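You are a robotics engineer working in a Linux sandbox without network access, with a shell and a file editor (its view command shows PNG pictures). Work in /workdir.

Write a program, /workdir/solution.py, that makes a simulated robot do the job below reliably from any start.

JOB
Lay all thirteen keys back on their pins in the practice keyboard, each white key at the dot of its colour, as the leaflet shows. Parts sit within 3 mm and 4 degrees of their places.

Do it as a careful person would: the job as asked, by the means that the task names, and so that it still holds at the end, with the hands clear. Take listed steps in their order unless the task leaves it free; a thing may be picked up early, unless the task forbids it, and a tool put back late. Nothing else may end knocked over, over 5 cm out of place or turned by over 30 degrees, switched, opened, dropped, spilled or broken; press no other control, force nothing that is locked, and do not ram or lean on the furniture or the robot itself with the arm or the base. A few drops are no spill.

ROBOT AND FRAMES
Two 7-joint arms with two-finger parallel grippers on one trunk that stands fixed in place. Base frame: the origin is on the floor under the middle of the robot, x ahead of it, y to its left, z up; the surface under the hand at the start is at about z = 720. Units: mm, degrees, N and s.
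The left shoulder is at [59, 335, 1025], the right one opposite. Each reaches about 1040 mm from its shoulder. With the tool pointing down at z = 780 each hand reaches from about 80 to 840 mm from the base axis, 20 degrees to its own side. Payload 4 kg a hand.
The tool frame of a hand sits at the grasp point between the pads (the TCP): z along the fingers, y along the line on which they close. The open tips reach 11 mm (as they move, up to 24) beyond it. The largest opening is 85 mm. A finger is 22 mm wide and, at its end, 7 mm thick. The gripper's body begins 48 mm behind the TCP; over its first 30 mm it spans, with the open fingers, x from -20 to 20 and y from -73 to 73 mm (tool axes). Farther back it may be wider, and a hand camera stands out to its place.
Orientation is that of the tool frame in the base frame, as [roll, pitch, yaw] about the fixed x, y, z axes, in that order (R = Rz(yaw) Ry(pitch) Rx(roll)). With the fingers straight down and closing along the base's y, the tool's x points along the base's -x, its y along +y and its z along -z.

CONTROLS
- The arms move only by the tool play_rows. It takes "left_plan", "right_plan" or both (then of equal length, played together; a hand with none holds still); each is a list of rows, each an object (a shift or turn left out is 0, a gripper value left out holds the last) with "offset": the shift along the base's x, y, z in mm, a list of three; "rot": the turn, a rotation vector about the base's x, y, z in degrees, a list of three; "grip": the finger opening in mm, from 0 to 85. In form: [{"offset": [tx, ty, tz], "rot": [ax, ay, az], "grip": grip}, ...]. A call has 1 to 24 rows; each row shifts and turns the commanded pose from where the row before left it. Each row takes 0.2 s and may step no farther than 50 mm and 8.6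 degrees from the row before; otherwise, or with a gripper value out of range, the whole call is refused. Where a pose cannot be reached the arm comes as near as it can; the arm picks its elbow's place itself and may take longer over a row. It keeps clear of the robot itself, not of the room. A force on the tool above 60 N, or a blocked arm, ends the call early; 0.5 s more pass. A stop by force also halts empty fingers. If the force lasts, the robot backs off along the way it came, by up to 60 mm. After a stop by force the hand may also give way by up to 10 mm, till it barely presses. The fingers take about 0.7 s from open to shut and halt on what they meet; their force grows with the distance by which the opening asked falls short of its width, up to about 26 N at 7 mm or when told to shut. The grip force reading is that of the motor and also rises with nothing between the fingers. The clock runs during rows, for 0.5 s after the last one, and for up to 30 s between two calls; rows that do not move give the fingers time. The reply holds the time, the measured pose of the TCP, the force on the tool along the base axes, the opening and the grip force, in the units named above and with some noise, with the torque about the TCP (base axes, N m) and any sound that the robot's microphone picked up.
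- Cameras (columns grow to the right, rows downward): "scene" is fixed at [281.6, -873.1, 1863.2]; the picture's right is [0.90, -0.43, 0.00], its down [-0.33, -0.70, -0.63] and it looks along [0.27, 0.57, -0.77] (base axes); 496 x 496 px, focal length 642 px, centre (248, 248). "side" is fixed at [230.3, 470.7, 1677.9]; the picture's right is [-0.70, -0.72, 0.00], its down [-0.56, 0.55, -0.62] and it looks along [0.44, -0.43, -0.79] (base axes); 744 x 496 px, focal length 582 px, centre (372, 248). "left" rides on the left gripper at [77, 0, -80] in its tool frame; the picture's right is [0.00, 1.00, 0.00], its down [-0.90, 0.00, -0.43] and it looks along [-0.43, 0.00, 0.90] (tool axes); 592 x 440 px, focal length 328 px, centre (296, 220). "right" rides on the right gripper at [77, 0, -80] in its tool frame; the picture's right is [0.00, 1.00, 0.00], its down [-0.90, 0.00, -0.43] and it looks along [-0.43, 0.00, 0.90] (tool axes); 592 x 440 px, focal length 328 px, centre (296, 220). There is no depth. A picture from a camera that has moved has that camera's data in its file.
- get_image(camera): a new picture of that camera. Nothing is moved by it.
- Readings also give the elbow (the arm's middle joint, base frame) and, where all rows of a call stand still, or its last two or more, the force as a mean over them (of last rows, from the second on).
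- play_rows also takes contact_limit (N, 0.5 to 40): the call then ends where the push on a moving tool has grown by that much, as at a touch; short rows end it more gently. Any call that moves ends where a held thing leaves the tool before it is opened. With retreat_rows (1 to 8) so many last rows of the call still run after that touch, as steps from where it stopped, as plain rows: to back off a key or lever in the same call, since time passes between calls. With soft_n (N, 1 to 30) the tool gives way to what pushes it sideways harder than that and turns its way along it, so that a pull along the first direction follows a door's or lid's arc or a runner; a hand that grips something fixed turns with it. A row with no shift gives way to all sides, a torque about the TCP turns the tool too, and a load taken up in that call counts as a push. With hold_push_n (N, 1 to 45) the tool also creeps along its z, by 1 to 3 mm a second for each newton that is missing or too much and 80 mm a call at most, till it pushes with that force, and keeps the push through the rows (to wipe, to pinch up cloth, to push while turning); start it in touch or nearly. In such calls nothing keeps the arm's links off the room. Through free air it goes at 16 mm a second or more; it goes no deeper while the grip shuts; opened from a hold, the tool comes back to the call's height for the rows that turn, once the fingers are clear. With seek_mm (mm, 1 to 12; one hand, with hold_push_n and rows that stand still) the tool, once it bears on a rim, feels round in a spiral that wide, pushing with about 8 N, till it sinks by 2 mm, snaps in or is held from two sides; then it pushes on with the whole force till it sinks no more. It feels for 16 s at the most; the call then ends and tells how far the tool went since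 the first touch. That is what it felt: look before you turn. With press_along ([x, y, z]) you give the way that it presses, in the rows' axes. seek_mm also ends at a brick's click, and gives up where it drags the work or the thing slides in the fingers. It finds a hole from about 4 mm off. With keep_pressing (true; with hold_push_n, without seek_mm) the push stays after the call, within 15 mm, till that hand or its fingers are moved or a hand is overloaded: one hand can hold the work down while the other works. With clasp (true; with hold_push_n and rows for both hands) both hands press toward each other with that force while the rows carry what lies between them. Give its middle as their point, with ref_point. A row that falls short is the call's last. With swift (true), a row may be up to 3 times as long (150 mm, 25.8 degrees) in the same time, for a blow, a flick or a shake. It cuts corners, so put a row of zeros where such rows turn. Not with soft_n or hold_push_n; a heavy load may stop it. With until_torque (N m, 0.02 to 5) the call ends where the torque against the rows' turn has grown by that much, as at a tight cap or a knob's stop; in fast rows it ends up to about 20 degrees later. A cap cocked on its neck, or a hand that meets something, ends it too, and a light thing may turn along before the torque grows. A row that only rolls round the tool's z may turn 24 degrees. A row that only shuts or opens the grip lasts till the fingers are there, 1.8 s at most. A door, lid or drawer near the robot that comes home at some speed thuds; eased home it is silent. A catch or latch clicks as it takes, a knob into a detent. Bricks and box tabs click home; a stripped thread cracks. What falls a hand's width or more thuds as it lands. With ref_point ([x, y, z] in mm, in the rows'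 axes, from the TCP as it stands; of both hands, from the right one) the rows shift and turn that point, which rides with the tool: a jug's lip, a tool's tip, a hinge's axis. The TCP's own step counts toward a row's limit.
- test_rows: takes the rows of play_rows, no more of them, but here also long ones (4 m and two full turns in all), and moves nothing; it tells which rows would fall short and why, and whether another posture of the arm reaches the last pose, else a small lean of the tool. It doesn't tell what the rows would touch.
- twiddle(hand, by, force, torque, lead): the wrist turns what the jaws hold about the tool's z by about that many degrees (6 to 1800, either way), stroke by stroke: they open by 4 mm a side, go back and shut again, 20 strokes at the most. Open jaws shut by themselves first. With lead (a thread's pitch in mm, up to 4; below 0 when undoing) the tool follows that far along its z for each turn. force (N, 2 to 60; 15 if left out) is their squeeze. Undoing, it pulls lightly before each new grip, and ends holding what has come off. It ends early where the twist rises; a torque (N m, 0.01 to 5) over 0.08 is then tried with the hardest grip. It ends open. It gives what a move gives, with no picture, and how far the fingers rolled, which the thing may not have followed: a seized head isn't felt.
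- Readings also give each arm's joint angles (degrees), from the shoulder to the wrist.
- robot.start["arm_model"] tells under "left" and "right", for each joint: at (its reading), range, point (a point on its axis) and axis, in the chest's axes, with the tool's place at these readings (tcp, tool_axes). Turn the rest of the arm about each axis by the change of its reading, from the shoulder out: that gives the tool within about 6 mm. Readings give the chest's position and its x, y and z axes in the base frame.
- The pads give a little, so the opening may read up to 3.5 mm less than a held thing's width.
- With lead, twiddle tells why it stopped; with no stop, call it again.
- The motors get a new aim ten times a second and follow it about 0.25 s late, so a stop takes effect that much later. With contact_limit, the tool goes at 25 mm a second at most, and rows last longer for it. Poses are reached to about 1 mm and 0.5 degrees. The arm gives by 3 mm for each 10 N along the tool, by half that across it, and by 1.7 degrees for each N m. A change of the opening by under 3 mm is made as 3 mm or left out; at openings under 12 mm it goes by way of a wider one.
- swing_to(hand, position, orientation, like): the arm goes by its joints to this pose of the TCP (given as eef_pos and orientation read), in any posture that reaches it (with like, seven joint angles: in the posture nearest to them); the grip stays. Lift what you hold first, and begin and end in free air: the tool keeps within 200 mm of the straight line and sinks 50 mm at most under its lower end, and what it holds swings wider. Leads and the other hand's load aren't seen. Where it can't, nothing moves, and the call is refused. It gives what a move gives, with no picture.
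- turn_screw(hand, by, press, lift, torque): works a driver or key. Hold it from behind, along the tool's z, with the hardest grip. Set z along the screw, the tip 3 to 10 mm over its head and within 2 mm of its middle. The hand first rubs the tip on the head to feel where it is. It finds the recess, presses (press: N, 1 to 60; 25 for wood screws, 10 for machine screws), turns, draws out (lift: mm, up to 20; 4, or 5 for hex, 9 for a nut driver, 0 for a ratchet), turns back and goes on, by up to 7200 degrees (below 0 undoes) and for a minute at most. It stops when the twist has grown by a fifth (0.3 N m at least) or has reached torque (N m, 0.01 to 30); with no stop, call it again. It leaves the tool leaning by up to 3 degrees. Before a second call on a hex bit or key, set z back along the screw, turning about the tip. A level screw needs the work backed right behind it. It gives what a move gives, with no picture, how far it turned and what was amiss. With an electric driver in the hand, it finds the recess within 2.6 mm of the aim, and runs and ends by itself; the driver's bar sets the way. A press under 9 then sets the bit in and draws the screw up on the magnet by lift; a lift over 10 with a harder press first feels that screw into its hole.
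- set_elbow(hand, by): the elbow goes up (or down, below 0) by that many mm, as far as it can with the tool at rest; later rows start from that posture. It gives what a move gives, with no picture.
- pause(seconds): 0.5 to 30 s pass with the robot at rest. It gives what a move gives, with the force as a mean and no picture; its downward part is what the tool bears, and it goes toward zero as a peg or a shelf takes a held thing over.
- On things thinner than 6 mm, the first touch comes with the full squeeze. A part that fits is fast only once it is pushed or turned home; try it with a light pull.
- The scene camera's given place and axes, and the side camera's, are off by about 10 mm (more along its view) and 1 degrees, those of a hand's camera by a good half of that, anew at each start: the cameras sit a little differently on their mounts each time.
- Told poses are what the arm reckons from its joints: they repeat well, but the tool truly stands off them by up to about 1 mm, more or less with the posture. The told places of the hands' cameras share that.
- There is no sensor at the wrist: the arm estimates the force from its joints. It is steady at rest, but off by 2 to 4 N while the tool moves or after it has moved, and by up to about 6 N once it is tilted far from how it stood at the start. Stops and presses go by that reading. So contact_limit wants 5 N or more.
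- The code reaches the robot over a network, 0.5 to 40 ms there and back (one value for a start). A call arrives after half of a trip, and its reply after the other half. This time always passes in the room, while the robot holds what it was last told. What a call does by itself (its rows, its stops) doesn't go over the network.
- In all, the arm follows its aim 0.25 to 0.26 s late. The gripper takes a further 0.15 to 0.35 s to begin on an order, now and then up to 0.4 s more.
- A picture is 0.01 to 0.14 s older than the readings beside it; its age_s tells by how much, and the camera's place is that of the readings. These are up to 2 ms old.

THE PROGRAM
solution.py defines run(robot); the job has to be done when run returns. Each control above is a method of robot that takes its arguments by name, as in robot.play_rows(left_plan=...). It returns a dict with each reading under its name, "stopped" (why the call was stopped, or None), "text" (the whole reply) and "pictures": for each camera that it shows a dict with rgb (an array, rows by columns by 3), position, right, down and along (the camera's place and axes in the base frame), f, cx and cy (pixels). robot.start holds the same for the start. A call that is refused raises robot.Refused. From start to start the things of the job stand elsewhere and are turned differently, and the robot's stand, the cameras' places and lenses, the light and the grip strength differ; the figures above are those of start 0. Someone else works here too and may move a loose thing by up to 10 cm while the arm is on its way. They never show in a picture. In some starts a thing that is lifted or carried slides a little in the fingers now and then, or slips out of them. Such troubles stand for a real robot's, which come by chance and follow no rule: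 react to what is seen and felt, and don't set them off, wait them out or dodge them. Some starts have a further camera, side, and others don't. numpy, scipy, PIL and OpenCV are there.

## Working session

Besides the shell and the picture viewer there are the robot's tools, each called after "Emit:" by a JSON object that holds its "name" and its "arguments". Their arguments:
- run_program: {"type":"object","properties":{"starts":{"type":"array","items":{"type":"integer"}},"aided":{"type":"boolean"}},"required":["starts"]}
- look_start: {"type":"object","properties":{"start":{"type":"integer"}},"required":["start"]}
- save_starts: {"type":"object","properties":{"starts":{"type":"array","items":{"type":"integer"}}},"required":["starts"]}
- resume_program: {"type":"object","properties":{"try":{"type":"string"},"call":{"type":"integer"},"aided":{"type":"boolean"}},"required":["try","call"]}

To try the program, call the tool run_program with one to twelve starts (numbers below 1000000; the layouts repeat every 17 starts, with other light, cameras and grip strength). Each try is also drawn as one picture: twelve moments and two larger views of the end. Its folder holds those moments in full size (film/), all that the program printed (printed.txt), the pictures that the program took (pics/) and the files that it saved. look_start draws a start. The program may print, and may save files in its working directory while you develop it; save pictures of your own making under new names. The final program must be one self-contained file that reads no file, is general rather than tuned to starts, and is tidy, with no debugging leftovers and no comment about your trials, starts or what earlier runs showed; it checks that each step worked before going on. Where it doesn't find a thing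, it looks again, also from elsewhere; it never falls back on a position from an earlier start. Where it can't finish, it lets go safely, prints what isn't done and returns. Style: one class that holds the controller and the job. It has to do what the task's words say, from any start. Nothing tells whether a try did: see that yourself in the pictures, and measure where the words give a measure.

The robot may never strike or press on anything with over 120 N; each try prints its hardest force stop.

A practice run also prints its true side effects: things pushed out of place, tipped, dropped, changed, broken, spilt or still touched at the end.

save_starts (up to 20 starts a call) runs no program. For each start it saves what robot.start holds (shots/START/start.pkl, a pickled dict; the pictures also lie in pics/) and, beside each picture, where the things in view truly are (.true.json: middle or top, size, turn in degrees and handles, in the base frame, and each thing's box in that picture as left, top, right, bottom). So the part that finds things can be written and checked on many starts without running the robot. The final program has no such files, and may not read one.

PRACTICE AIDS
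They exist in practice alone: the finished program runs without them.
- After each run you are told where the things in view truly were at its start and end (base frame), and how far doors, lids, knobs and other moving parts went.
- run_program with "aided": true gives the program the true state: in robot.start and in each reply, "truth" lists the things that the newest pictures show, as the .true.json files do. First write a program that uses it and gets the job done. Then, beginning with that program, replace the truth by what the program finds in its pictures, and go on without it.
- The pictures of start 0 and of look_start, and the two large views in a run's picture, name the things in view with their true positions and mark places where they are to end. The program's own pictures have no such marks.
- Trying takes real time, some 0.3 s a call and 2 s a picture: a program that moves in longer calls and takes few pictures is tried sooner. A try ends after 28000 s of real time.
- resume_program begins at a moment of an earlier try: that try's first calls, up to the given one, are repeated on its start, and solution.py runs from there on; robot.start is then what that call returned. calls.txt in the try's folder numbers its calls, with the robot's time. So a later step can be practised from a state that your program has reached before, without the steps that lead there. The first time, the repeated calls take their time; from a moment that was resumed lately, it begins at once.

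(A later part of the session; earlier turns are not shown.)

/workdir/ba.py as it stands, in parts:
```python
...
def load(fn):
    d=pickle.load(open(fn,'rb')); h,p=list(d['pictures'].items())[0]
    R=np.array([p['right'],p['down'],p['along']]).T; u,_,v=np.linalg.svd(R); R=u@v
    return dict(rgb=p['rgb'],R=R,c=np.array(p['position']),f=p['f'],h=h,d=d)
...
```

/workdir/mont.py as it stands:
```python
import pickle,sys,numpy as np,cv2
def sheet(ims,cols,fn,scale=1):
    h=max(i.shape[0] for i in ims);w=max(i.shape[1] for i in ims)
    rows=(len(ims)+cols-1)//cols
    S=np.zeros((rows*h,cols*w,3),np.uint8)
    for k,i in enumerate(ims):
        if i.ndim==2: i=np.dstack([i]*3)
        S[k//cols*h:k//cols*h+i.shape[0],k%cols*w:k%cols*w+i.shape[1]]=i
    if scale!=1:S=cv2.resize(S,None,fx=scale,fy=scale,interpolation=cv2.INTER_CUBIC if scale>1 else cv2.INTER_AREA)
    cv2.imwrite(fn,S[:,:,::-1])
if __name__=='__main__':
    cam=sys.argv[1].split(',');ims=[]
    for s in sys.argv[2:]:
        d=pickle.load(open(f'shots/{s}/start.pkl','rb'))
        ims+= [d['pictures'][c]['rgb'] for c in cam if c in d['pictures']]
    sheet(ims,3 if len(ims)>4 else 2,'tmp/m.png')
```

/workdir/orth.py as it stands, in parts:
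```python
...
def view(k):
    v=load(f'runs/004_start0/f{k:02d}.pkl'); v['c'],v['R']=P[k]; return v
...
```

View /workdir/tmp/m.png

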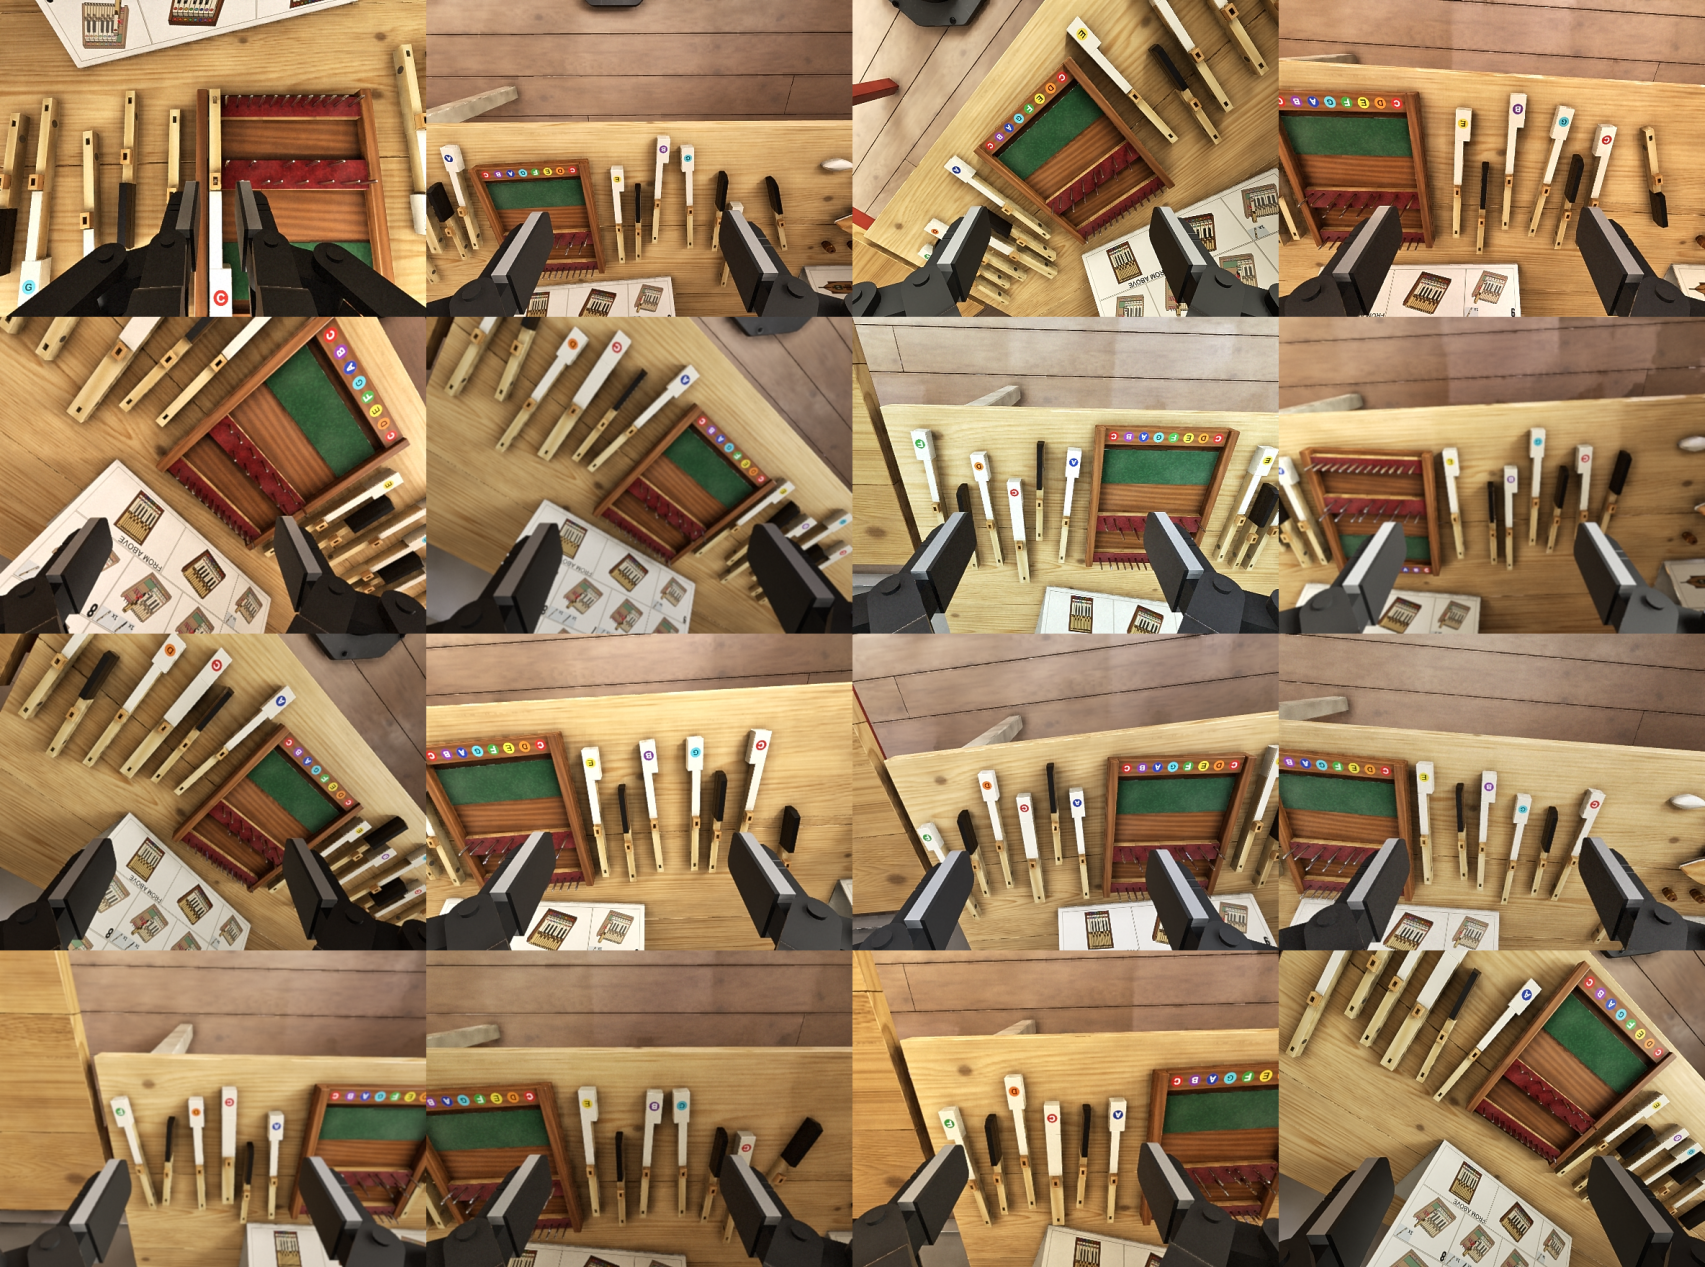

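```bash
cd /workdir
cat > t2.py <<'E'
from ba import *
import re
for s in range(0,17,2):
    d=pickle.load(open(f'shots/{s}/start.pkl','rb'))
    for h in('left','right'):
        p=d['pictures'][h];R=Rot.from_euler('xyz',d[h+'_orientation'],degrees=True).as_matrix()
        print(s,h,(p['position']-d[h+'_eef_pos'])@R,p['along']@R,p['right']@R)
txt=open('runs/004_start0/printed.txt').read().split('\n')
for i,l in enumerate(txt):
    m=re.match(r'(\d+) \[',l)
    if m and int(m[1])%3==0:
        g=np.array(re.search(r'got \[(.*?)\]',txt[i-1])[1].split(),float);v=load(f'runs/004_start0/f{int(m[1]):02d}.pkl');print(v['h'],(g-v['c'])@v['R'])
E
python3 t2.py; python3 -c "
import pickle,cv2
from mont import sheet
def L(k):
    d=pickle.load(open(f'/workdir/runs/005_start0/{k}.pkl','rb'))['pictures']; return list(d.values())[0]['rgb']
import numpy as np
sheet([(255*(L('g24')[230:400,190:410]/255.)**.5).astype(np.uint8),L('under0')[60:230+0,90:310]],2,'/workdir/tmp/m.png',4)"
```

```text
0 left [ 75.741  -0.336 -79.768] [-0.432 -0.002  0.902] [-0.001  1.     0.002]
0 right [ 77.601   0.17  -80.9  ] [-0.432 -0.001  0.902] [-0.     1.     0.001]
2 left [ 76.101  -0.267 -80.   ] [-0.43   0.001  0.903] [-0.     1.    -0.001]
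2 right [ 77.4   0.1 -81. ] [-0.431  0.001  0.902] [ 0.001  1.    -0.001]
4 left [ 76.162  -0.573 -80.032] [-0.43   0.001  0.903] [ 0.     1.    -0.001]
4 right [ 77.5     0.059 -80.7  ] [-0.43   0.001  0.903] [ 0.     1.    -0.001]
6 left [ 76.061  -0.439 -79.832] [-0.431  0.002  0.902] [ 0.001  1.    -0.002]
6 right [ 77.259   0.2   -80.835] [-0.431  0.001  0.902] [ 0.001  1.    -0.   ]
8 left [ 75.96   -0.126 -79.833] [-0.43  -0.     0.903] [0. 1. 0.]
8 right [ 77.6   0.  -80.8] [-0.43  -0.001  0.903] [-0.     1.     0.001]
10 left [ 76.2  -0.6 -79.9] [-0.431  0.     0.902] [ 0.001  1.    -0.   ]
10 right [ 77.301   0.406 -80.799] [-0.431 -0.001  0.902] [0.    1.    0.001]
12 left [ 76.06   -0.533 -79.733] [-0.429  0.001  0.903] [ 0.001  1.    -0.   ]
12 right [ 77.617   0.3   -81.271] [-0.429 -0.     0.904] [0. 1. 0.]
14 left [ 75.901  -0.568 -79.8  ] [-0.431  0.     0.903] [0.001 1.    0.   ]
14 right [ 77.3  -0.1 -80.9] [-0.43   0.001  0.903] [ 0.002  1.    -0.   ]
16 left [ 76.3  -0.4 -79.5] [-0.432  0.     0.902] [0. 1. 0.]
16 right [ 77.4    -0.065 -81.1  ] [-0.431  0.     0.902] [-0.     1.    -0.001]
right [ -0.103  35.035 106.404]
right [ -0.309  34.922 106.191]
right [ -0.188  35.172 106.162]
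right [  0.038  34.986 106.557]
right [ -0.358  34.941 106.073]
right [ -0.473  34.942 106.441]
right [ -0.428  35.158 106.172]
right [ -0.232  34.855 106.397]
left [  0.347  34.336 104.799]
left [  0.543  34.426 104.826]
left [  0.43   34.228 104.821]
```

View /workdir/tmp/m.png

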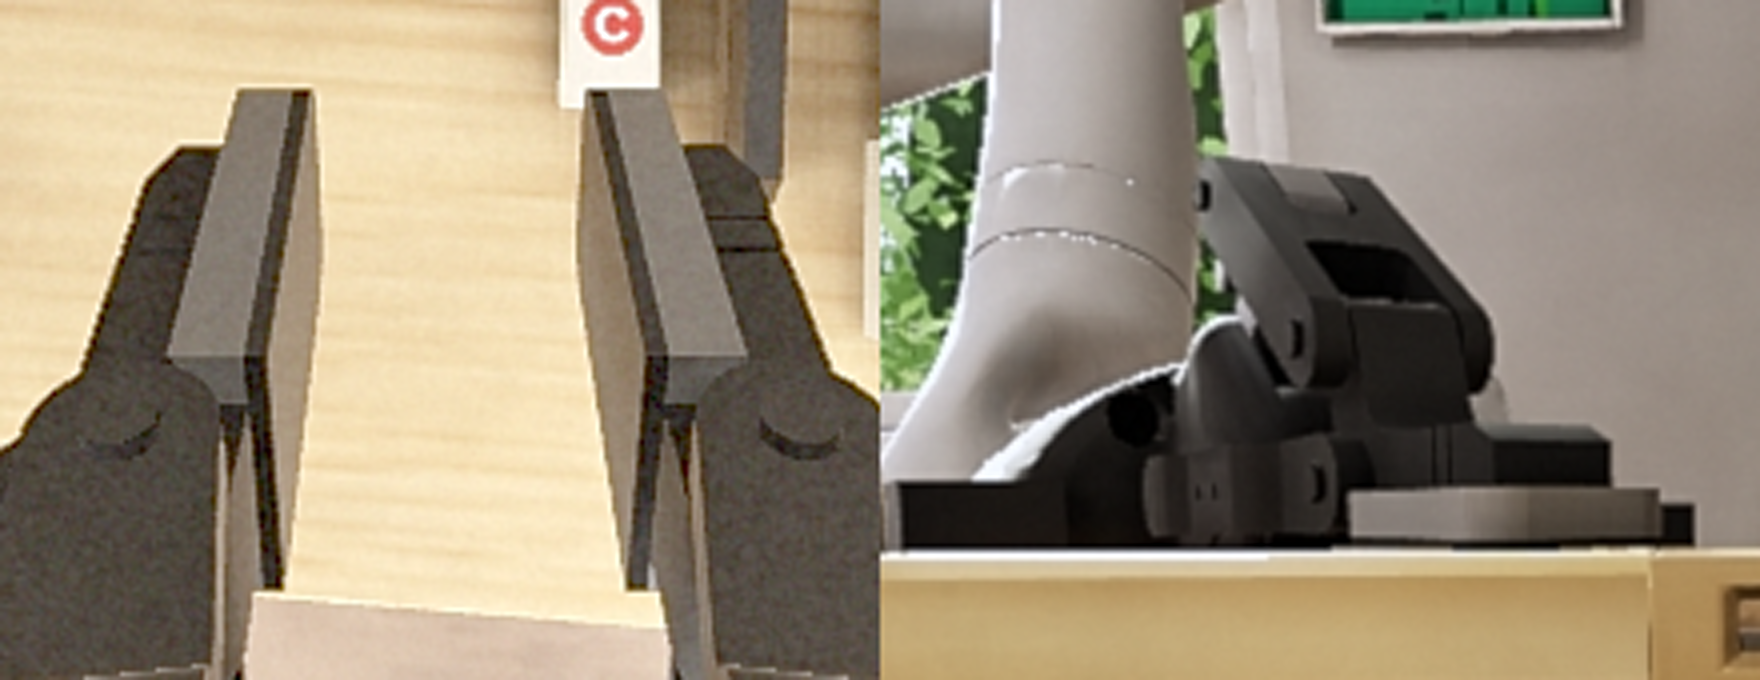

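```bash
mkdir -p /workdir/src; cd /workdir; cat > src/a_model.py <<'E'
"""Lays the thirteen keys on their pins in the practice keyboard, in the leaflet's order.

Poses are 4 x 4 matrices; units are mm and degrees. The frame's own axes have their origin on the
table under its middle, x towards the back rail and y to the left. A key's own axes have their
origin at the lower mouth of its balance hole, x towards its tail and z up.
"""
from itertools import product
from types import SimpleNamespace as Record

import cv2
import numpy as np
from scipy import ndimage, optimize
from scipy.spatial.transform import Rotation

# ---------------------------------------------------------------- the keyboard

NOTES = ["low C", "C#", "D", "D#", "E", "F", "F#", "G", "G#", "A", "A#", "B", "high C"]
BLACK = "black"
KINDS = [BLACK if "#" in note else note for note in NOTES]
WHITES = [kind for kind in KINDS if kind != BLACK]
DOT_COLOURS = [(215, 30, 35), (240, 140, 40), (235, 220, 60), (60, 175, 70),
               (100, 205, 230), (40, 65, 190), (150, 65, 190), (215, 30, 35)]
DOT_Y = [82.25 - 23.5 * i for i in range(8)]
PIN_Y = ([94 - 14.1 * (i + 0.5) for i in range(5)]
         + [23.5 - 94 / 7 * (i + 0.5) for i in range(7)] + [-82.25])
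PIN_X = [46.5 if kind == BLACK else 25.5 for kind in KINDS]
GUIDE_X = 122.5                      # the row of guide pins on the back rail
RAIL_TOP, GUIDE_TOP, PIN_TOP = 25.0, 56.0, 60.0
LEVER_TOP, IVORY_TOP, BUTTON_TOP, EBONY_TOP = 18.0, 20.0, 28.0, 31.0

# Colour differences (inside less outside) by which edges are told.
LIGHT, DARK = (1, 1, 1), (-1, -1, -1)
IVORY, REDDER, GREENER = (-0.2, 0.2, 1), (0.55, -0.85, 0.1), (-1, 1, 0)

# ---------------------------------------------------------------- the robot

HANDS = ("left", "right")
FINGER_TIP = 23.5                    # beyond the TCP, with the jaws nearly shut
FINGER_HALF = 11.0


def pose(x=0.0, y=0.0, z=0.0, yaw=0.0, pitch=0.0, roll=0.0):
    matrix = np.eye(4)
    matrix[:3, :3] = Rotation.from_euler("xyz", [roll, pitch, yaw], degrees=True).as_matrix()
    matrix[:3, 3] = x, y, z
    return matrix


def nudged(matrix, step):
    """The pose shifted by step[:3] and turned by the rotation vector step[3:], in its own axes."""
    change = np.eye(4)
    change[:3, :3] = Rotation.from_rotvec(step[3:], degrees=True).as_matrix()
    change[:3, 3] = step[:3]
    return matrix @ change


def step_between(first, second):
    """The step that nudges the first pose to the second."""
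    change = inverse(first) @ second
    return np.r_[change[:3, 3], Rotation.from_matrix(change[:3, :3]).as_rotvec(degrees=True)]


def inverse(matrix):
    return np.linalg.inv(matrix)


def carried(matrix, points):
    return np.asarray(points, float) @ matrix[:3, :3].T + matrix[:3, 3]


def at_height(matrix, z):
    matrix = matrix.copy()
    matrix[2, 3] = z
    return matrix


def raised(matrix, by):
    return at_height(matrix, matrix[2, 3] + by)


def bearing(vector):
    return np.degrees(np.arctan2(vector[1], vector[0]))


def wrapped(angle):
    return (angle + 180) % 360 - 180


def unit(vectors):
    vectors = np.asarray(vectors, float)
    return vectors / (np.linalg.norm(vectors, axis=-1, keepdims=True) + 1e-9)


def lattice(*axes):
    return np.stack(np.meshgrid(*axes, indexing="ij"), -1).reshape(-1, len(axes)).astype(float)


def span(half, step):
    count = int(round(half / step))
    return np.arange(-count, count + 1) * step


# ---------------------------------------------------------------- shapes
# A shape has boxes (which hide things and stand in the way) and samples of its edges. A sample
# is a point, the way into the face it bounds, the colour difference across it, and whether it
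# counts only where the edge is an outline against what lies behind.

def box(x0, x1, y0, y1, z0, z1):
    return np.array([[x0, y0, z0], [x1, y1, z1]], float)


def rectangle(x0, x1, y0, y1, z, contrast, sides="fblr", gap=6.0, outline=False):
    """Samples on the front, back, left and right edges of a level rectangle."""
    edges = {"f": ((x0, y0), (x0, y1), (1, 0)), "b": ((x1, y0), (x1, y1), (-1, 0)),
             "l": ((x0, y1), (x1, y1), (0, -1)), "r": ((x0, y0), (x1, y0), (0, 1))}
    samples = []
    for side in sides:
        start, end, inward = np.array(edges[side], float)
        count = max(3, int(np.linalg.norm(end - start) / gap))
        for share in np.arange(1, count + 1) / (count + 1):
            samples.append([*(start + share * (end - start)), z, *inward, 0, *unit(contrast), outline])
    return samples


def circle(x, y, z, radius, contrast, count=8):
    angles = np.arange(count) * 2 * np.pi / count
    return [[x + radius * c, y + radius * s, z, -c, -s, 0, *unit(contrast), False]
            for c, s in zip(np.cos(angles), np.sin(angles))]


def slot(x, y, z):
    return rectangle(x - 4.5, x + 4.5, y - 2.4, y + 2.4, z, DARK, gap=1.8)


def make_shape(boxes, samples, **more):
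    samples = np.array(samples, float).reshape(-1, 10)
    return Record(boxes=np.array(boxes), points=samples[:, :3], inward=samples[:, 3:6],
                  contrast=samples[:, 6:9], outline=samples[:, 9] > 0, **more)


def key_shape(kind):
    place = KINDS.index(kind)
    guide = GUIDE_X - PIN_X[place]
    tail = guide + 14
    boxes = [box(-9, 9, -5.5, 5.5, LEVER_TOP, BUTTON_TOP)]
    samples = slot(0, 0, BUTTON_TOP) + slot(guide, 0, LEVER_TOP)
    if kind == BLACK:
        half, front, head_y = 6.0, -110.0, 0.0
        boxes += [box(front, tail, -half, half, 0, LEVER_TOP),
                  box(-104, -32, -4.6, 4.6, LEVER_TOP, EBONY_TOP)]
        samples += rectangle(-104, -32, -4.6, 4.6, EBONY_TOP, DARK, outline=True)
    else:
        half = 11.15 if kind == "high C" else 6.45 if place < 5 else 6.1
        front, head_y = -139.0, DOT_Y[WHITES.index(kind)] - PIN_Y[place]
        head = (front, -91, head_y - 11.15, head_y + 11.15)
        boxes += [box(-91, tail, -half, half, 0, LEVER_TOP),
                  box(-91, -11, -half, half, LEVER_TOP, IVORY_TOP), box(*head, 0, IVORY_TOP)]
        samples += rectangle(*head, IVORY_TOP, IVORY, "flr", outline=True)
        samples += rectangle(-91, -11, -half, half, IVORY_TOP, IVORY, "blr")
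        samples += circle(-119, head_y, IVORY_TOP, 7.6, np.subtract(DOT_COLOURS[WHITES.index(kind)], 235))
    samples += rectangle(12, tail, -half, half, LEVER_TOP, LIGHT, "blr")
    return make_shape(boxes, samples, kind=kind, half=half, front=front, tail=tail,
                      guide=guide, head_y=head_y)


KEYS = {kind: key_shape(kind) for kind in set(KINDS)}


def seat(place):
    """A key's pose on its pins, in the frame's axes."""
    return pose(PIN_X[place], PIN_Y[place], RAIL_TOP)


def frame_shape(seated):
    """The frame with the keys of the given places on their pins."""
    boxes = [box(-144, 144, 96, 110, 0, 29.4), box(-144, 144, -110, -96, 0, 29.4),
             box(-144, -117, -96, 96, 0, 24), box(-107, -44, -96, 96, 0, 17),
             box(19, 54, -96, 96, 0, RAIL_TOP), box(109, 135.5, -96, 96, 0, RAIL_TOP)]
    samples = rectangle(19, 54, -94, 94, RAIL_TOP, REDDER, "fb")
    samples += rectangle(109, 135.5, -94, 94, RAIL_TOP, REDDER, "f")
    samples += rectangle(-107, -43.8, -94, 94, 17, GREENER, "b")
    samples += rectangle(-144, 144, 96, 109.8, 29.4, REDDER, "fbl", outline=True)
    samples += rectangle(-144, 144, -109.8, -96, 29.4, REDDER, "fbr", outline=True)
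    for y, colour in zip(DOT_Y, DOT_COLOURS):
        samples += circle(-130, y, 24.3, 7.9, np.subtract(colour, (150, 90, 55)), 12)
    for place, (x, y) in enumerate(zip(PIN_X, PIN_Y)):
        if place in seated:
            boxes += list(KEYS[KINDS[place]].boxes + (x, y, RAIL_TOP))
            samples += slot(x, y, RAIL_TOP + BUTTON_TOP) + slot(GUIDE_X, y, RAIL_TOP + LEVER_TOP)
        else:
            for pin_x, top in ((x, PIN_TOP), (GUIDE_X, GUIDE_TOP)):
                boxes.append(box(pin_x - 1.8, pin_x + 1.8, y - 1.8, y + 1.8, RAIL_TOP, top))
                samples += circle(pin_x, y, top + 0.3, 1.0, IVORY, 4)
    return make_shape(boxes, samples)


def gripper_shape(opening, margin):
    """What of the gripper its own camera sees, in the tool's axes."""
    tip, inner = FINGER_TIP - 13 * (opening / 85) ** 3 + margin, opening / 2 - margin / 3
    side = np.array([box(-11 - margin, 11 + margin, inner, inner + 8 + margin, tip - 40, tip),
                     box(-11 - margin, 11 + margin, inner + 7, inner + 20 + margin, tip - 40, tip - 5),
                     box(-15 - margin, 15 + margin, inner, 78, -80, tip - 40)])
    return make_shape([*side, *np.sort(side * (1, -1, 1), axis=1)], [])


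def thing(shape, where):
    return Record(shape=shape, pose=where)

E
cat > src/b_vision.py <<'E'

# ---------------------------------------------------------------- pictures

def camera_pose(picture):
    u, _, v = np.linalg.svd(np.array([picture[axis] for axis in ("right", "down", "along")]).T)
    matrix = np.eye(4)
    matrix[:3, :3], matrix[:3, 3] = u @ v, picture["position"]
    return matrix


def make_view(picture, camera, cover=()):
    """A picture with its camera's pose, its colour gradients, and the things that cover parts of it."""
    rgb = np.asarray(picture["rgb"], np.float32)
    smooth = cv2.GaussianBlur(rgb, (0, 0), 0.8)
    gain = 150 / (cv2.GaussianBlur(rgb.mean(2), (0, 0), 4) + 40)[..., None]
    return Record(rgb=smooth, camera=camera, cover=list(cover), f=picture["f"],
                  centre=np.array([picture["cx"], picture["cy"]]) - 0.5,
                  du=np.gradient(smooth, axis=1) * gain, dv=np.gradient(smooth, axis=0) * gain)


def project(view, points):
    local = carried(inverse(view.camera), points)
    return local[..., :2] / np.maximum(local[..., 2:], 1.0) * view.f + view.centre


def to_level(view, points, z):
    """Where the lines of sight through the points meet the level z."""
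    eye = view.camera[:3, 3]
    return eye + (points - eye) * (z - eye[2]) / (points[..., 2:] - eye[2])


def read(image, pixels):
    """The image's values at the pixels, an array of any shape with (column, row) last."""
    grid = np.asarray(pixels, np.float32)
    grid = grid.reshape(-1, grid.shape[-2], 2)
    if not grid.size:
        return np.zeros((*pixels.shape[:-1], 3))
    return cv2.remap(image, grid, None, cv2.INTER_LINEAR).reshape(*pixels.shape[:-1], -1)


def in_sight(view, points, things=()):
    """Which points lie in the picture and behind none of the things."""
    pixels = project(view, points)
    clear = np.all((pixels > 4) & (pixels < np.array(view.rgb.shape[1::-1]) - 5), axis=-1)
    for other in (*view.cover, *things):
        into = inverse(other.pose)
        eye, ends = carried(into, view.camera[:3, 3]), carried(into, points[clear])
        rays = ends - eye + 1e-6
        cuts = (other.shape.boxes[None] - eye) / rays[:, None, None]
        enter, leave = cuts.min(2).max(2), cuts.max(2).min(2)
        short = 1 - 1 / np.linalg.norm(rays, axis=1, keepdims=True)
        clear[clear] = ~np.any((enter < leave) & (enter < short) & (leave > 0), axis=1)
    return clear


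def edges_in_sight(view, item, others=()):
    """The item's edge samples that the view should show, with their normals in the picture."""
    shape = item.shape
    eye = carried(inverse(item.pose), view.camera[:3, 3])
    backed = np.sum((eye - shape.points) * shape.inward, axis=1) < -3
    outside = carried(item.pose, shape.points - 0.7 * shape.inward + (0, 0, 0.3))
    keep = in_sight(view, outside, (item, *others)) & ~(shape.outline & backed)
    points, inward = shape.points[keep], shape.inward[keep]
    pixels, along, into = (project(view, carried(item.pose, points + shift))
                           for shift in (0, np.cross(inward, (0, 0, 1)), inward))
    normals = unit((along - pixels)[:, ::-1] * (1, -1))
    normals *= np.sign(np.sum(normals * (into - pixels), axis=1))[:, None]
    return Record(points=points, pixels=pixels, normals=normals, contrast=shape.contrast[keep],
                  share=keep.mean())


def edge_strength(view, edges, pixels):
    """The expected colour step at pixels[sample, try], in grey levels per pixel."""
    slope = (read(view.du, pixels) * edges.normals[:, None, :1]
             + read(view.dv, pixels) * edges.normals[:, None, 1:])
    return np.sum(slope * edges.contrast[:, None], axis=-1)


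def agreement(view, edges, pixels):
    """From about 0 where the picture has no such edges to 1 where it has them all."""
    return np.clip(edge_strength(view, edges, pixels) / 6, -1, 1).sum(0) / max(len(pixels), 1)


def pixel_rates(view, where, points):
    """How the points' pixels move with each of the six steps of their pose."""
    pixels = project(view, carried(where, points))
    moved = [project(view, carried(nudged(where, step), points)) for step in 0.01 * np.eye(6)]
    return (np.stack(moved, 1) - pixels[:, None]) / 0.01


def best_of(view, item, steps, others=()):
    """The item at that one of the steps from its pose at which its edges agree best with the view."""
    edges = edges_in_sight(view, item, others)
    rates = pixel_rates(view, item.pose, edges.points)
    scores = np.concatenate([agreement(view, edges, edges.pixels[:, None] + part @ rates)
                             for part in np.array_split(steps, len(steps) // 2000 + 1)])
    return thing(item.shape, nudged(item.pose, steps[scores.argmax()]))


def level_steps(shift, turn, gap=1.0):
    return lattice(span(shift, gap), span(shift, gap), [0], [0], [0], span(turn, gap / 2))


def match_edges(view, item, reach, others=()):
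    """Seeks each edge sample across its edge, within reach pixels."""
    edges = edges_in_sight(view, item, others)
    offsets = span(reach, 0.5)
    strength = edge_strength(view, edges, edges.pixels[:, None] + offsets[:, None] * edges.normals[:, None])
    peak = np.argmax(strength * np.exp(-0.5 * (offsets / reach) ** 2), axis=1).clip(2, len(offsets) - 3)
    before, top, after = (strength[np.arange(len(peak)), peak + k] for k in (-2, 0, 2))
    crest = (top > 1.5) & (top >= before) & (top >= after)
    offset = offsets[peak] + 0.5 * (after - before) / np.maximum(2 * top - before - after, 1e-6)
    edges.found = edges.pixels + np.where(crest, offset, 0)[:, None] * edges.normals
    edges.weight = np.sqrt(np.clip(top / 10, 0, 1)) * crest
    return edges


def misses(view, where, edges):
    """How far, in pixels, the edges of a thing at that pose lie off those that were found."""
    return np.sum((project(view, carried(where, edges.points)) - edges.found) * edges.normals, axis=1)


def fit(view, item, spread, others=()):
    """Fits the item's pose to the view. The spread tells how far each of its six steps may be off."""
    step, stiffness = np.zeros(6), np.diag(np.asarray(spread, float) ** -2)
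    for reach, softness in ((4, 1.5), (3, 1.0), (2.5, 0.6), (2.5, 0.5)):
        edges = match_edges(view, thing(item.shape, nudged(item.pose, step)), reach, others)
        rates = np.sum(pixel_rates(view, nudged(item.pose, step), edges.points) * edges.normals[:, None], 2)
        for _ in range(3):
            miss = misses(view, nudged(item.pose, step), edges)
            weighted = rates.T * (edges.weight / 0.7) ** 2 / (1 + (miss / softness) ** 2)
            step -= np.linalg.solve(weighted @ rates + stiffness, weighted @ miss + stiffness @ step)
    result = thing(item.shape, nudged(item.pose, step))
    edges = edges_in_sight(view, result, others)
    result.share, result.count = edges.share, len(edges.points)
    result.score = agreement(view, edges, edges.pixels[:, None])[0]
    return result


ON_TABLE = (8, 8, 0.01, 0.01, 0.01, 4)


def plan_view(view, z, middle, half, gap):
    """The picture laid on the level z round a point: its colours, where they are valid, and the points."""
    xs, ys = middle[0] + span(half, gap), middle[1] + span(half, gap)
    points = lattice(xs, ys, [z]).reshape(len(xs), len(ys), 3)
    coarse = in_sight(view, points[::4, ::4].reshape(-1, 3)).reshape(points[::4, ::4].shape[:2])
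    valid = ndimage.binary_erosion(coarse).repeat(4, 0).repeat(4, 1)[:len(xs), :len(ys)]
    return read(view.rgb, project(view, points)), valid, points


def colour_at(view, item, points):
    """The mean colour at those of the item's points that are in sight, if most of them are."""
    points = carried(item.pose, points)
    clear = in_sight(view, points)
    return read(view.rgb, project(view, points[clear])).mean(0) + 1 if clear.mean() > 0.5 else None


def hue(colour):
    return bearing((2 * colour[0] - colour[1] - colour[2], 3 ** 0.5 * (colour[1] - colour[2])))


def top_matches(view, key):
    """Whether the key's top is as black, or as white, as it should be beside its wooden lever."""
    black = key.shape.kind == BLACK
    wood = colour_at(view, key, lattice(np.arange(16, key.shape.guide - 8, 6), [-2, 2], [LEVER_TOP]))
    top = colour_at(view, key, lattice(np.arange(-96, -36, 6), [-1.5, 1.5], [EBONY_TOP]) if black
                    else lattice(np.arange(-86, -16, 6), [-2, 2], [IVORY_TOP]))
    if wood is None or top is None or wood[2] > 0.93 * wood[1] or wood[1] < 0.7 * wood[0]:
        return False
    if black:
        return top.mean() < 0.5 * wood.mean()
    return top[2] / top[0] > 1.12 * wood[2] / wood[0] and top.mean() > 0.85 * wood.mean()


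def dot_error(view, key):
    """By how many degrees the hue of a white key's dot differs from its kind's, or None if unseen."""
    disc = lattice(span(6, 1.5), span(6, 1.5), [0])
    dot = colour_at(view, key, disc[np.linalg.norm(disc, axis=1) < 6.5] + (-119, key.shape.head_y, IVORY_TOP))
    ivory = colour_at(view, key, lattice([-104, -99], key.shape.head_y + span(6, 3), [IVORY_TOP]))
    if dot is None or ivory is None:
        return None
    return abs(wrapped(hue(dot / ivory) - hue(DOT_COLOURS[WHITES.index(key.shape.kind)])))


def dark_spots(view, z):
    """Small dark spots, such as the keys' slots, as points on the level z."""
    eye, along = view.camera[:3, 3], view.camera[:3, 2]
    rgb, valid, points = plan_view(view, z, to_level(view, eye + along, z), min(eye[2] - z + 60, 420), 1.0)
    light = np.log(rgb.mean(2) + 15)
    pit = cv2.GaussianBlur(cv2.morphologyEx(light, cv2.MORPH_BLACKHAT, np.ones((11, 11))), (0, 0), 2.0)
    peaks = (pit == ndimage.maximum_filter(pit, 9)) & (pit > 0.2) & valid
    return points[peaks][np.argsort(-pit[peaks])[:250]]


def find_upright_keys(view, table, others=()):
    """The keys that stand on the table with both slots, and a white key's dot, in the view."""
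    spots = dark_spots(view, table + 23)
    buttons, guides = to_level(view, spots, table + BUTTON_TOP), to_level(view, spots, table + LEVER_TOP)
    lines = (guides[None] - buttons[:, None])[..., :2]
    found = []
    for kinds in ([BLACK], WHITES):
        shape = KEYS[kinds[0]]
        for i, j in np.argwhere(np.abs(np.linalg.norm(lines, axis=2) - shape.guide) < 4):
            where = pose(*buttons[i, :2], table, bearing(lines[i, j]))
            if not top_matches(view, thing(shape, where)):
                continue
            for kind in kinds:
                error = 0 if kind == BLACK else dot_error(view, thing(KEYS[kind], where))
                if error is not None and error < 28:
                    key = fit(view, thing(KEYS[kind], where), ON_TABLE, others)
                    key.merit = key.score - error / 150
                    if key.score > 0.55 and key.share > 0.4:
                        found.append(key)
    return distinct(found)


def middle(item):
    return carried(item.pose, (item.shape.boxes[:, 0].min(0) + item.shape.boxes[:, 1].max(0)) / 2)


def spine(key, gap=5.0):
    return carried(key.pose, lattice(np.arange(key.shape.front, key.shape.tail, gap), [0], [9]))


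def distinct(keys):
    """The best of those sightings that cannot be of different keys."""
    kept = []
    for key in sorted(keys, key=lambda key: -key.merit):
        if all((key.shape.kind == BLACK or key.shape is not other.shape) and
               np.sum(np.linalg.norm(spine(key)[:, None] - spine(other), axis=2).min(1) < 8) < 8
               for other in kept):
            kept.append(key)
    return kept


def find_frame(view, table, around, half, seated=()):
    """A rough pose of the frame from its felts, its brown wood and its keys, and how well they match."""
    gap = 4.0
    rgb, valid, points = plan_view(view, table + 22, around, half + 200, gap)
    red, green, blue = np.moveaxis(np.log(rgb + 12), -1, 0)
    maps = [np.clip((np.minimum(green - red, green - blue + 0.2) + 0.1) / 0.25, 0, 1),
            np.clip((red - green - 0.35) / 0.4, 0, 1),
            np.clip((red - green - 0.2) / 0.2, 0, 1)]
    maps = [(values * valid).astype(np.float32) for values in maps]
    offsets = lattice(span(200, gap), span(200, gap), [0])
    free = PIN_Y[max(seated)] - 9 if seated else 96
    best = (-1, None)
    for yaw in range(0, 360, 4):
        x, y, _ = carried(pose(yaw=-yaw), offsets).T
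        bare, whole = (y > -96) & (y < free), (np.abs(x) < 144) & (np.abs(y) < 110)
        lawn, rails = (x > -107) & (x < -44), ((x > 19) & (x < 54)) | ((x > 109) & (x < 135))
        wood = whole & ((np.abs(y) > 96) | (x < -117) | (bare & ~lawn))
        near = (np.abs(x) < 160) & (np.abs(y) < 126)
        masks = [2.0 * (bare & lawn), 2.0 * (bare & rails), 1.0 * wood]
        total = sum(mask.sum() for mask in masks)
        kernels = [masks[0] - 0.5 * (near & ~lawn), masks[1] - 0.5 * (near & ~rails), masks[2] - (near & ~wood)]
        scores = sum(cv2.filter2D(values, -1, kernel.reshape(101, 101), borderType=cv2.BORDER_CONSTANT)
                     for values, kernel in zip(maps, kernels)) / total
        peak = np.unravel_index(scores.argmax(), scores.shape)
        if scores[peak] > best[0]:
            best = (scores[peak], pose(*points[peak][:2], table, yaw))
    return best

E
cat > tv1.py <<'E'
import pickle,json,glob,time,sys
exec(open('src/a_model.py').read()+open('src/b_vision.py').read())
np.set_printoptions(precision=2,suppress=True,linewidth=150)
MOUNT=np.eye(4);MOUNT[:3,:3]=np.array([[0,1,0],[-.9027,0,-.4303],[-.4303,0,.9027]]).T;MOUNT[:3,3]=77,0,-80
def truth(s):
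    th={}
    for f in glob.glob(f'shots/{s}/pics/*.true.json'):
        for t in json.load(open(f))['things']: th[(t['name'],tuple(t['centre']))]=t
    return list(th.values())
if __name__=='__main__':
  for s in range(17):
    d=pickle.load(open(f'shots/{s}/start.pkl','rb'));T=truth(s);F=[t for t in T if t['name']=='keyboard frame'][0];out=[]
    t0=time.time()
    for c,p in d['pictures'].items():
        cam=camera_pose(p);v=make_view(p,cam,[thing(gripper_shape(85,6),cam@inverse(MOUNT))] if c in HANDS else [])
        sc,P=find_frame(v,720,(500,0),750)
        o=f'{c} {sc:.2f} d={np.linalg.norm(P[:2,3]-F["centre"][:2]):.0f} a={wrapped(bearing(P[:2,0])-90-F["yaw"]):.0f}'
        if c in HANDS:
            ks=find_upright_keys(v,720)
            o+=' ['+' '.join(f"{k.shape.kind}:{k.score:.2f}/{min(np.linalg.norm(middle(k)[:2]-t['centre'][:2]) for t in T):.0f}" for k in sorted(ks,key=lambda k:k.pose[1,3]))+']'
        out.append(o)
    print(s,' | '.join(out),'%.1fs'%(time.time()-t0))
E
python3 tv1.py
```

```text
0 scene 0.60 d=10 a=2 | right 0.41 d=1 a=-2 [black:1.00/4 D:1.00/4 high C:1.00/5 black:1.00/5 A:1.00/6] | left 0.26 d=24 a=2 [black:0.56/64 E:1.00/6 black:1.00/7 B:1.00/6 G:1.00/6 black:1.00/7] | side 0.17 d=497 a=78 17.7s
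1 scene 0.61 d=16 a=1 | right 0.34 d=18 a=1 [high C:1.00/12 black:1.00/11 A:1.00/12] | left 0.29 d=114 a=-3 [E:1.00/5 black:0.95/4 B:1.00/4 G:1.00/4] | side 0.59 d=25 a=1 18.1s
2 scene 0.60 d=32 a=-2 | right 0.19 d=543 a=142 [] | left 0.76 d=3 a=-2 [A:0.92/7 black:0.55/18 black:0.86/7 E:0.95/5 black:1.00/4] | side 0.65 d=6 a=-2 17.7s
3 scene 0.30 d=97 a=-3 | right 0.28 d=155 a=-179 [D:0.99/2 high C:1.00/3 black:1.00/4 A:1.00/4] | left 0.34 d=6 a=1 [E:1.00/3 black:1.00/5 B:1.00/3 G:1.00/3 black:1.00/3 black:1.00/3] | side 0.71 d=29 a=-3 19.3s
4 scene 0.69 d=28 a=-1 | right 0.74 d=18 a=-1 [] | left 0.20 d=544 a=-137 [E:1.00/10] | side 0.71 d=24 a=-1 18.3s
5 scene 0.58 d=28 a=-3 | right 0.76 d=10 a=1 [D:0.99/9 high C:0.94/9 black:1.00/9 A:0.95/10] | left 0.14 d=10 a=1 [black:1.00/5 G:1.00/3 low C:0.99/4 black:0.61/246] | side 0.69 d=18 a=1 18.5s
6 scene 0.68 d=32 a=-3 | right 0.50 d=11 a=1 [D:0.97/8 high C:0.99/9 black:1.00/9 A:0.99/9] | left 0.33 d=7 a=1 [E:1.00/5 black:0.96/6 B:0.98/4 G:0.96/3 black:1.00/4] | side 0.72 d=11 a=1 18.6s
7 scene 0.66 d=32 a=-2 | right 0.37 d=11 a=-2 [black:0.76/13 D:1.00/11 high C:1.00/11 black:1.00/12 A:1.00/10] | left 0.27 d=155 a=178 [E:1.00/4 black:1.00/4 B:0.98/4 G:1.00/4 black:1.00/5] | side 0.56 d=8 a=-2 17.3s
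8 scene 0.62 d=30 a=1 | right 0.71 d=13 a=1 [black:0.94/7 D:0.99/7 black:0.55/5 high C:1.00/7 black:1.00/8 A:1.00/8] | left 0.17 d=824 a=-19 [] | side 0.61 d=41 a=1 17.8s
9 scene 0.72 d=23 a=2 | right 0.40 d=5 a=-2 [black:1.00/6 D:1.00/6 high C:1.00/4 black:1.00/5 A:1.00/4] | left 0.38 d=17 a=2 [E:1.00/4 black:1.00/4 B:1.00/4 G:1.00/4 black:1.00/3] | side 0.82 d=9 a=-2 18.8s
10 scene 0.67 d=43 a=2 | right 0.42 d=4 a=2 [black:0.55/165 D:1.00/10 high C:0.98/10 black:1.00/8 A:1.00/9] | left 0.49 d=5 a=2 [E:1.00/3 black:1.00/3 B:1.00/2 G:1.00/3 black:1.00/8] | side 0.65 d=24 a=2 18.7s
11 scene 0.26 d=20 a=-2 | right 0.29 d=147 a=178 [F:1.00/7 black:0.99/7 D:1.00/7 high C:0.99/8 black:1.00/10 A:1.00/8] | left 0.29 d=2 a=-2 [E:0.98/2 black:1.00/1 B:1.00/1 G:1.00/1 black:1.00/1] | side 0.61 d=4 a=2 18.7s
12 scene 0.64 d=46 a=2 | right 0.25 d=160 a=-178 [black:1.00/6 D:0.98/5 high C:1.00/5 A:0.99/6] | left 0.15 d=837 a=-62 [] | side 0.49 d=891 a=170 17.0s
13 scene 0.66 d=11 a=0 | right 0.32 d=8 a=0 [black:0.97/9 D:0.98/8 high C:1.00/7 black:1.00/8 A:1.00/6] | left 0.20 d=25 a=0 [E:1.00/3 black:1.00/4 B:1.00/4 G:0.98/5] | side 0.25 d=84 a=88 17.3s
14 scene 0.70 d=42 a=1 | right 0.23 d=14 a=1 [black:1.00/5 D:0.99/6 high C:1.00/6 black:1.00/8 A:1.00/7] | left 0.28 d=106 a=5 [E:1.00/7 black:0.98/7 B:1.00/8 G:0.99/7] | side 0.66 d=22 a=1 19.1s
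15 scene 0.72 d=12 a=-2 | right 0.77 d=3 a=2 [black:0.91/7 A:0.83/5] | left 0.37 d=12 a=-2 [] | side 0.75 d=9 a=2 17.4s
16 scene 0.68 d=21 a=0 | right 0.29 d=157 a=-180 [black:0.99/4 D:0.97/3 high C:1.00/3 black:1.00/4 A:1.00/4] | left 0.27 d=7 a=0 [E:1.00/7 black:0.99/7 B:0.97/6 G:0.95/7 black:1.00/8] | side 0.58 d=28 a=-4 18.6s
```

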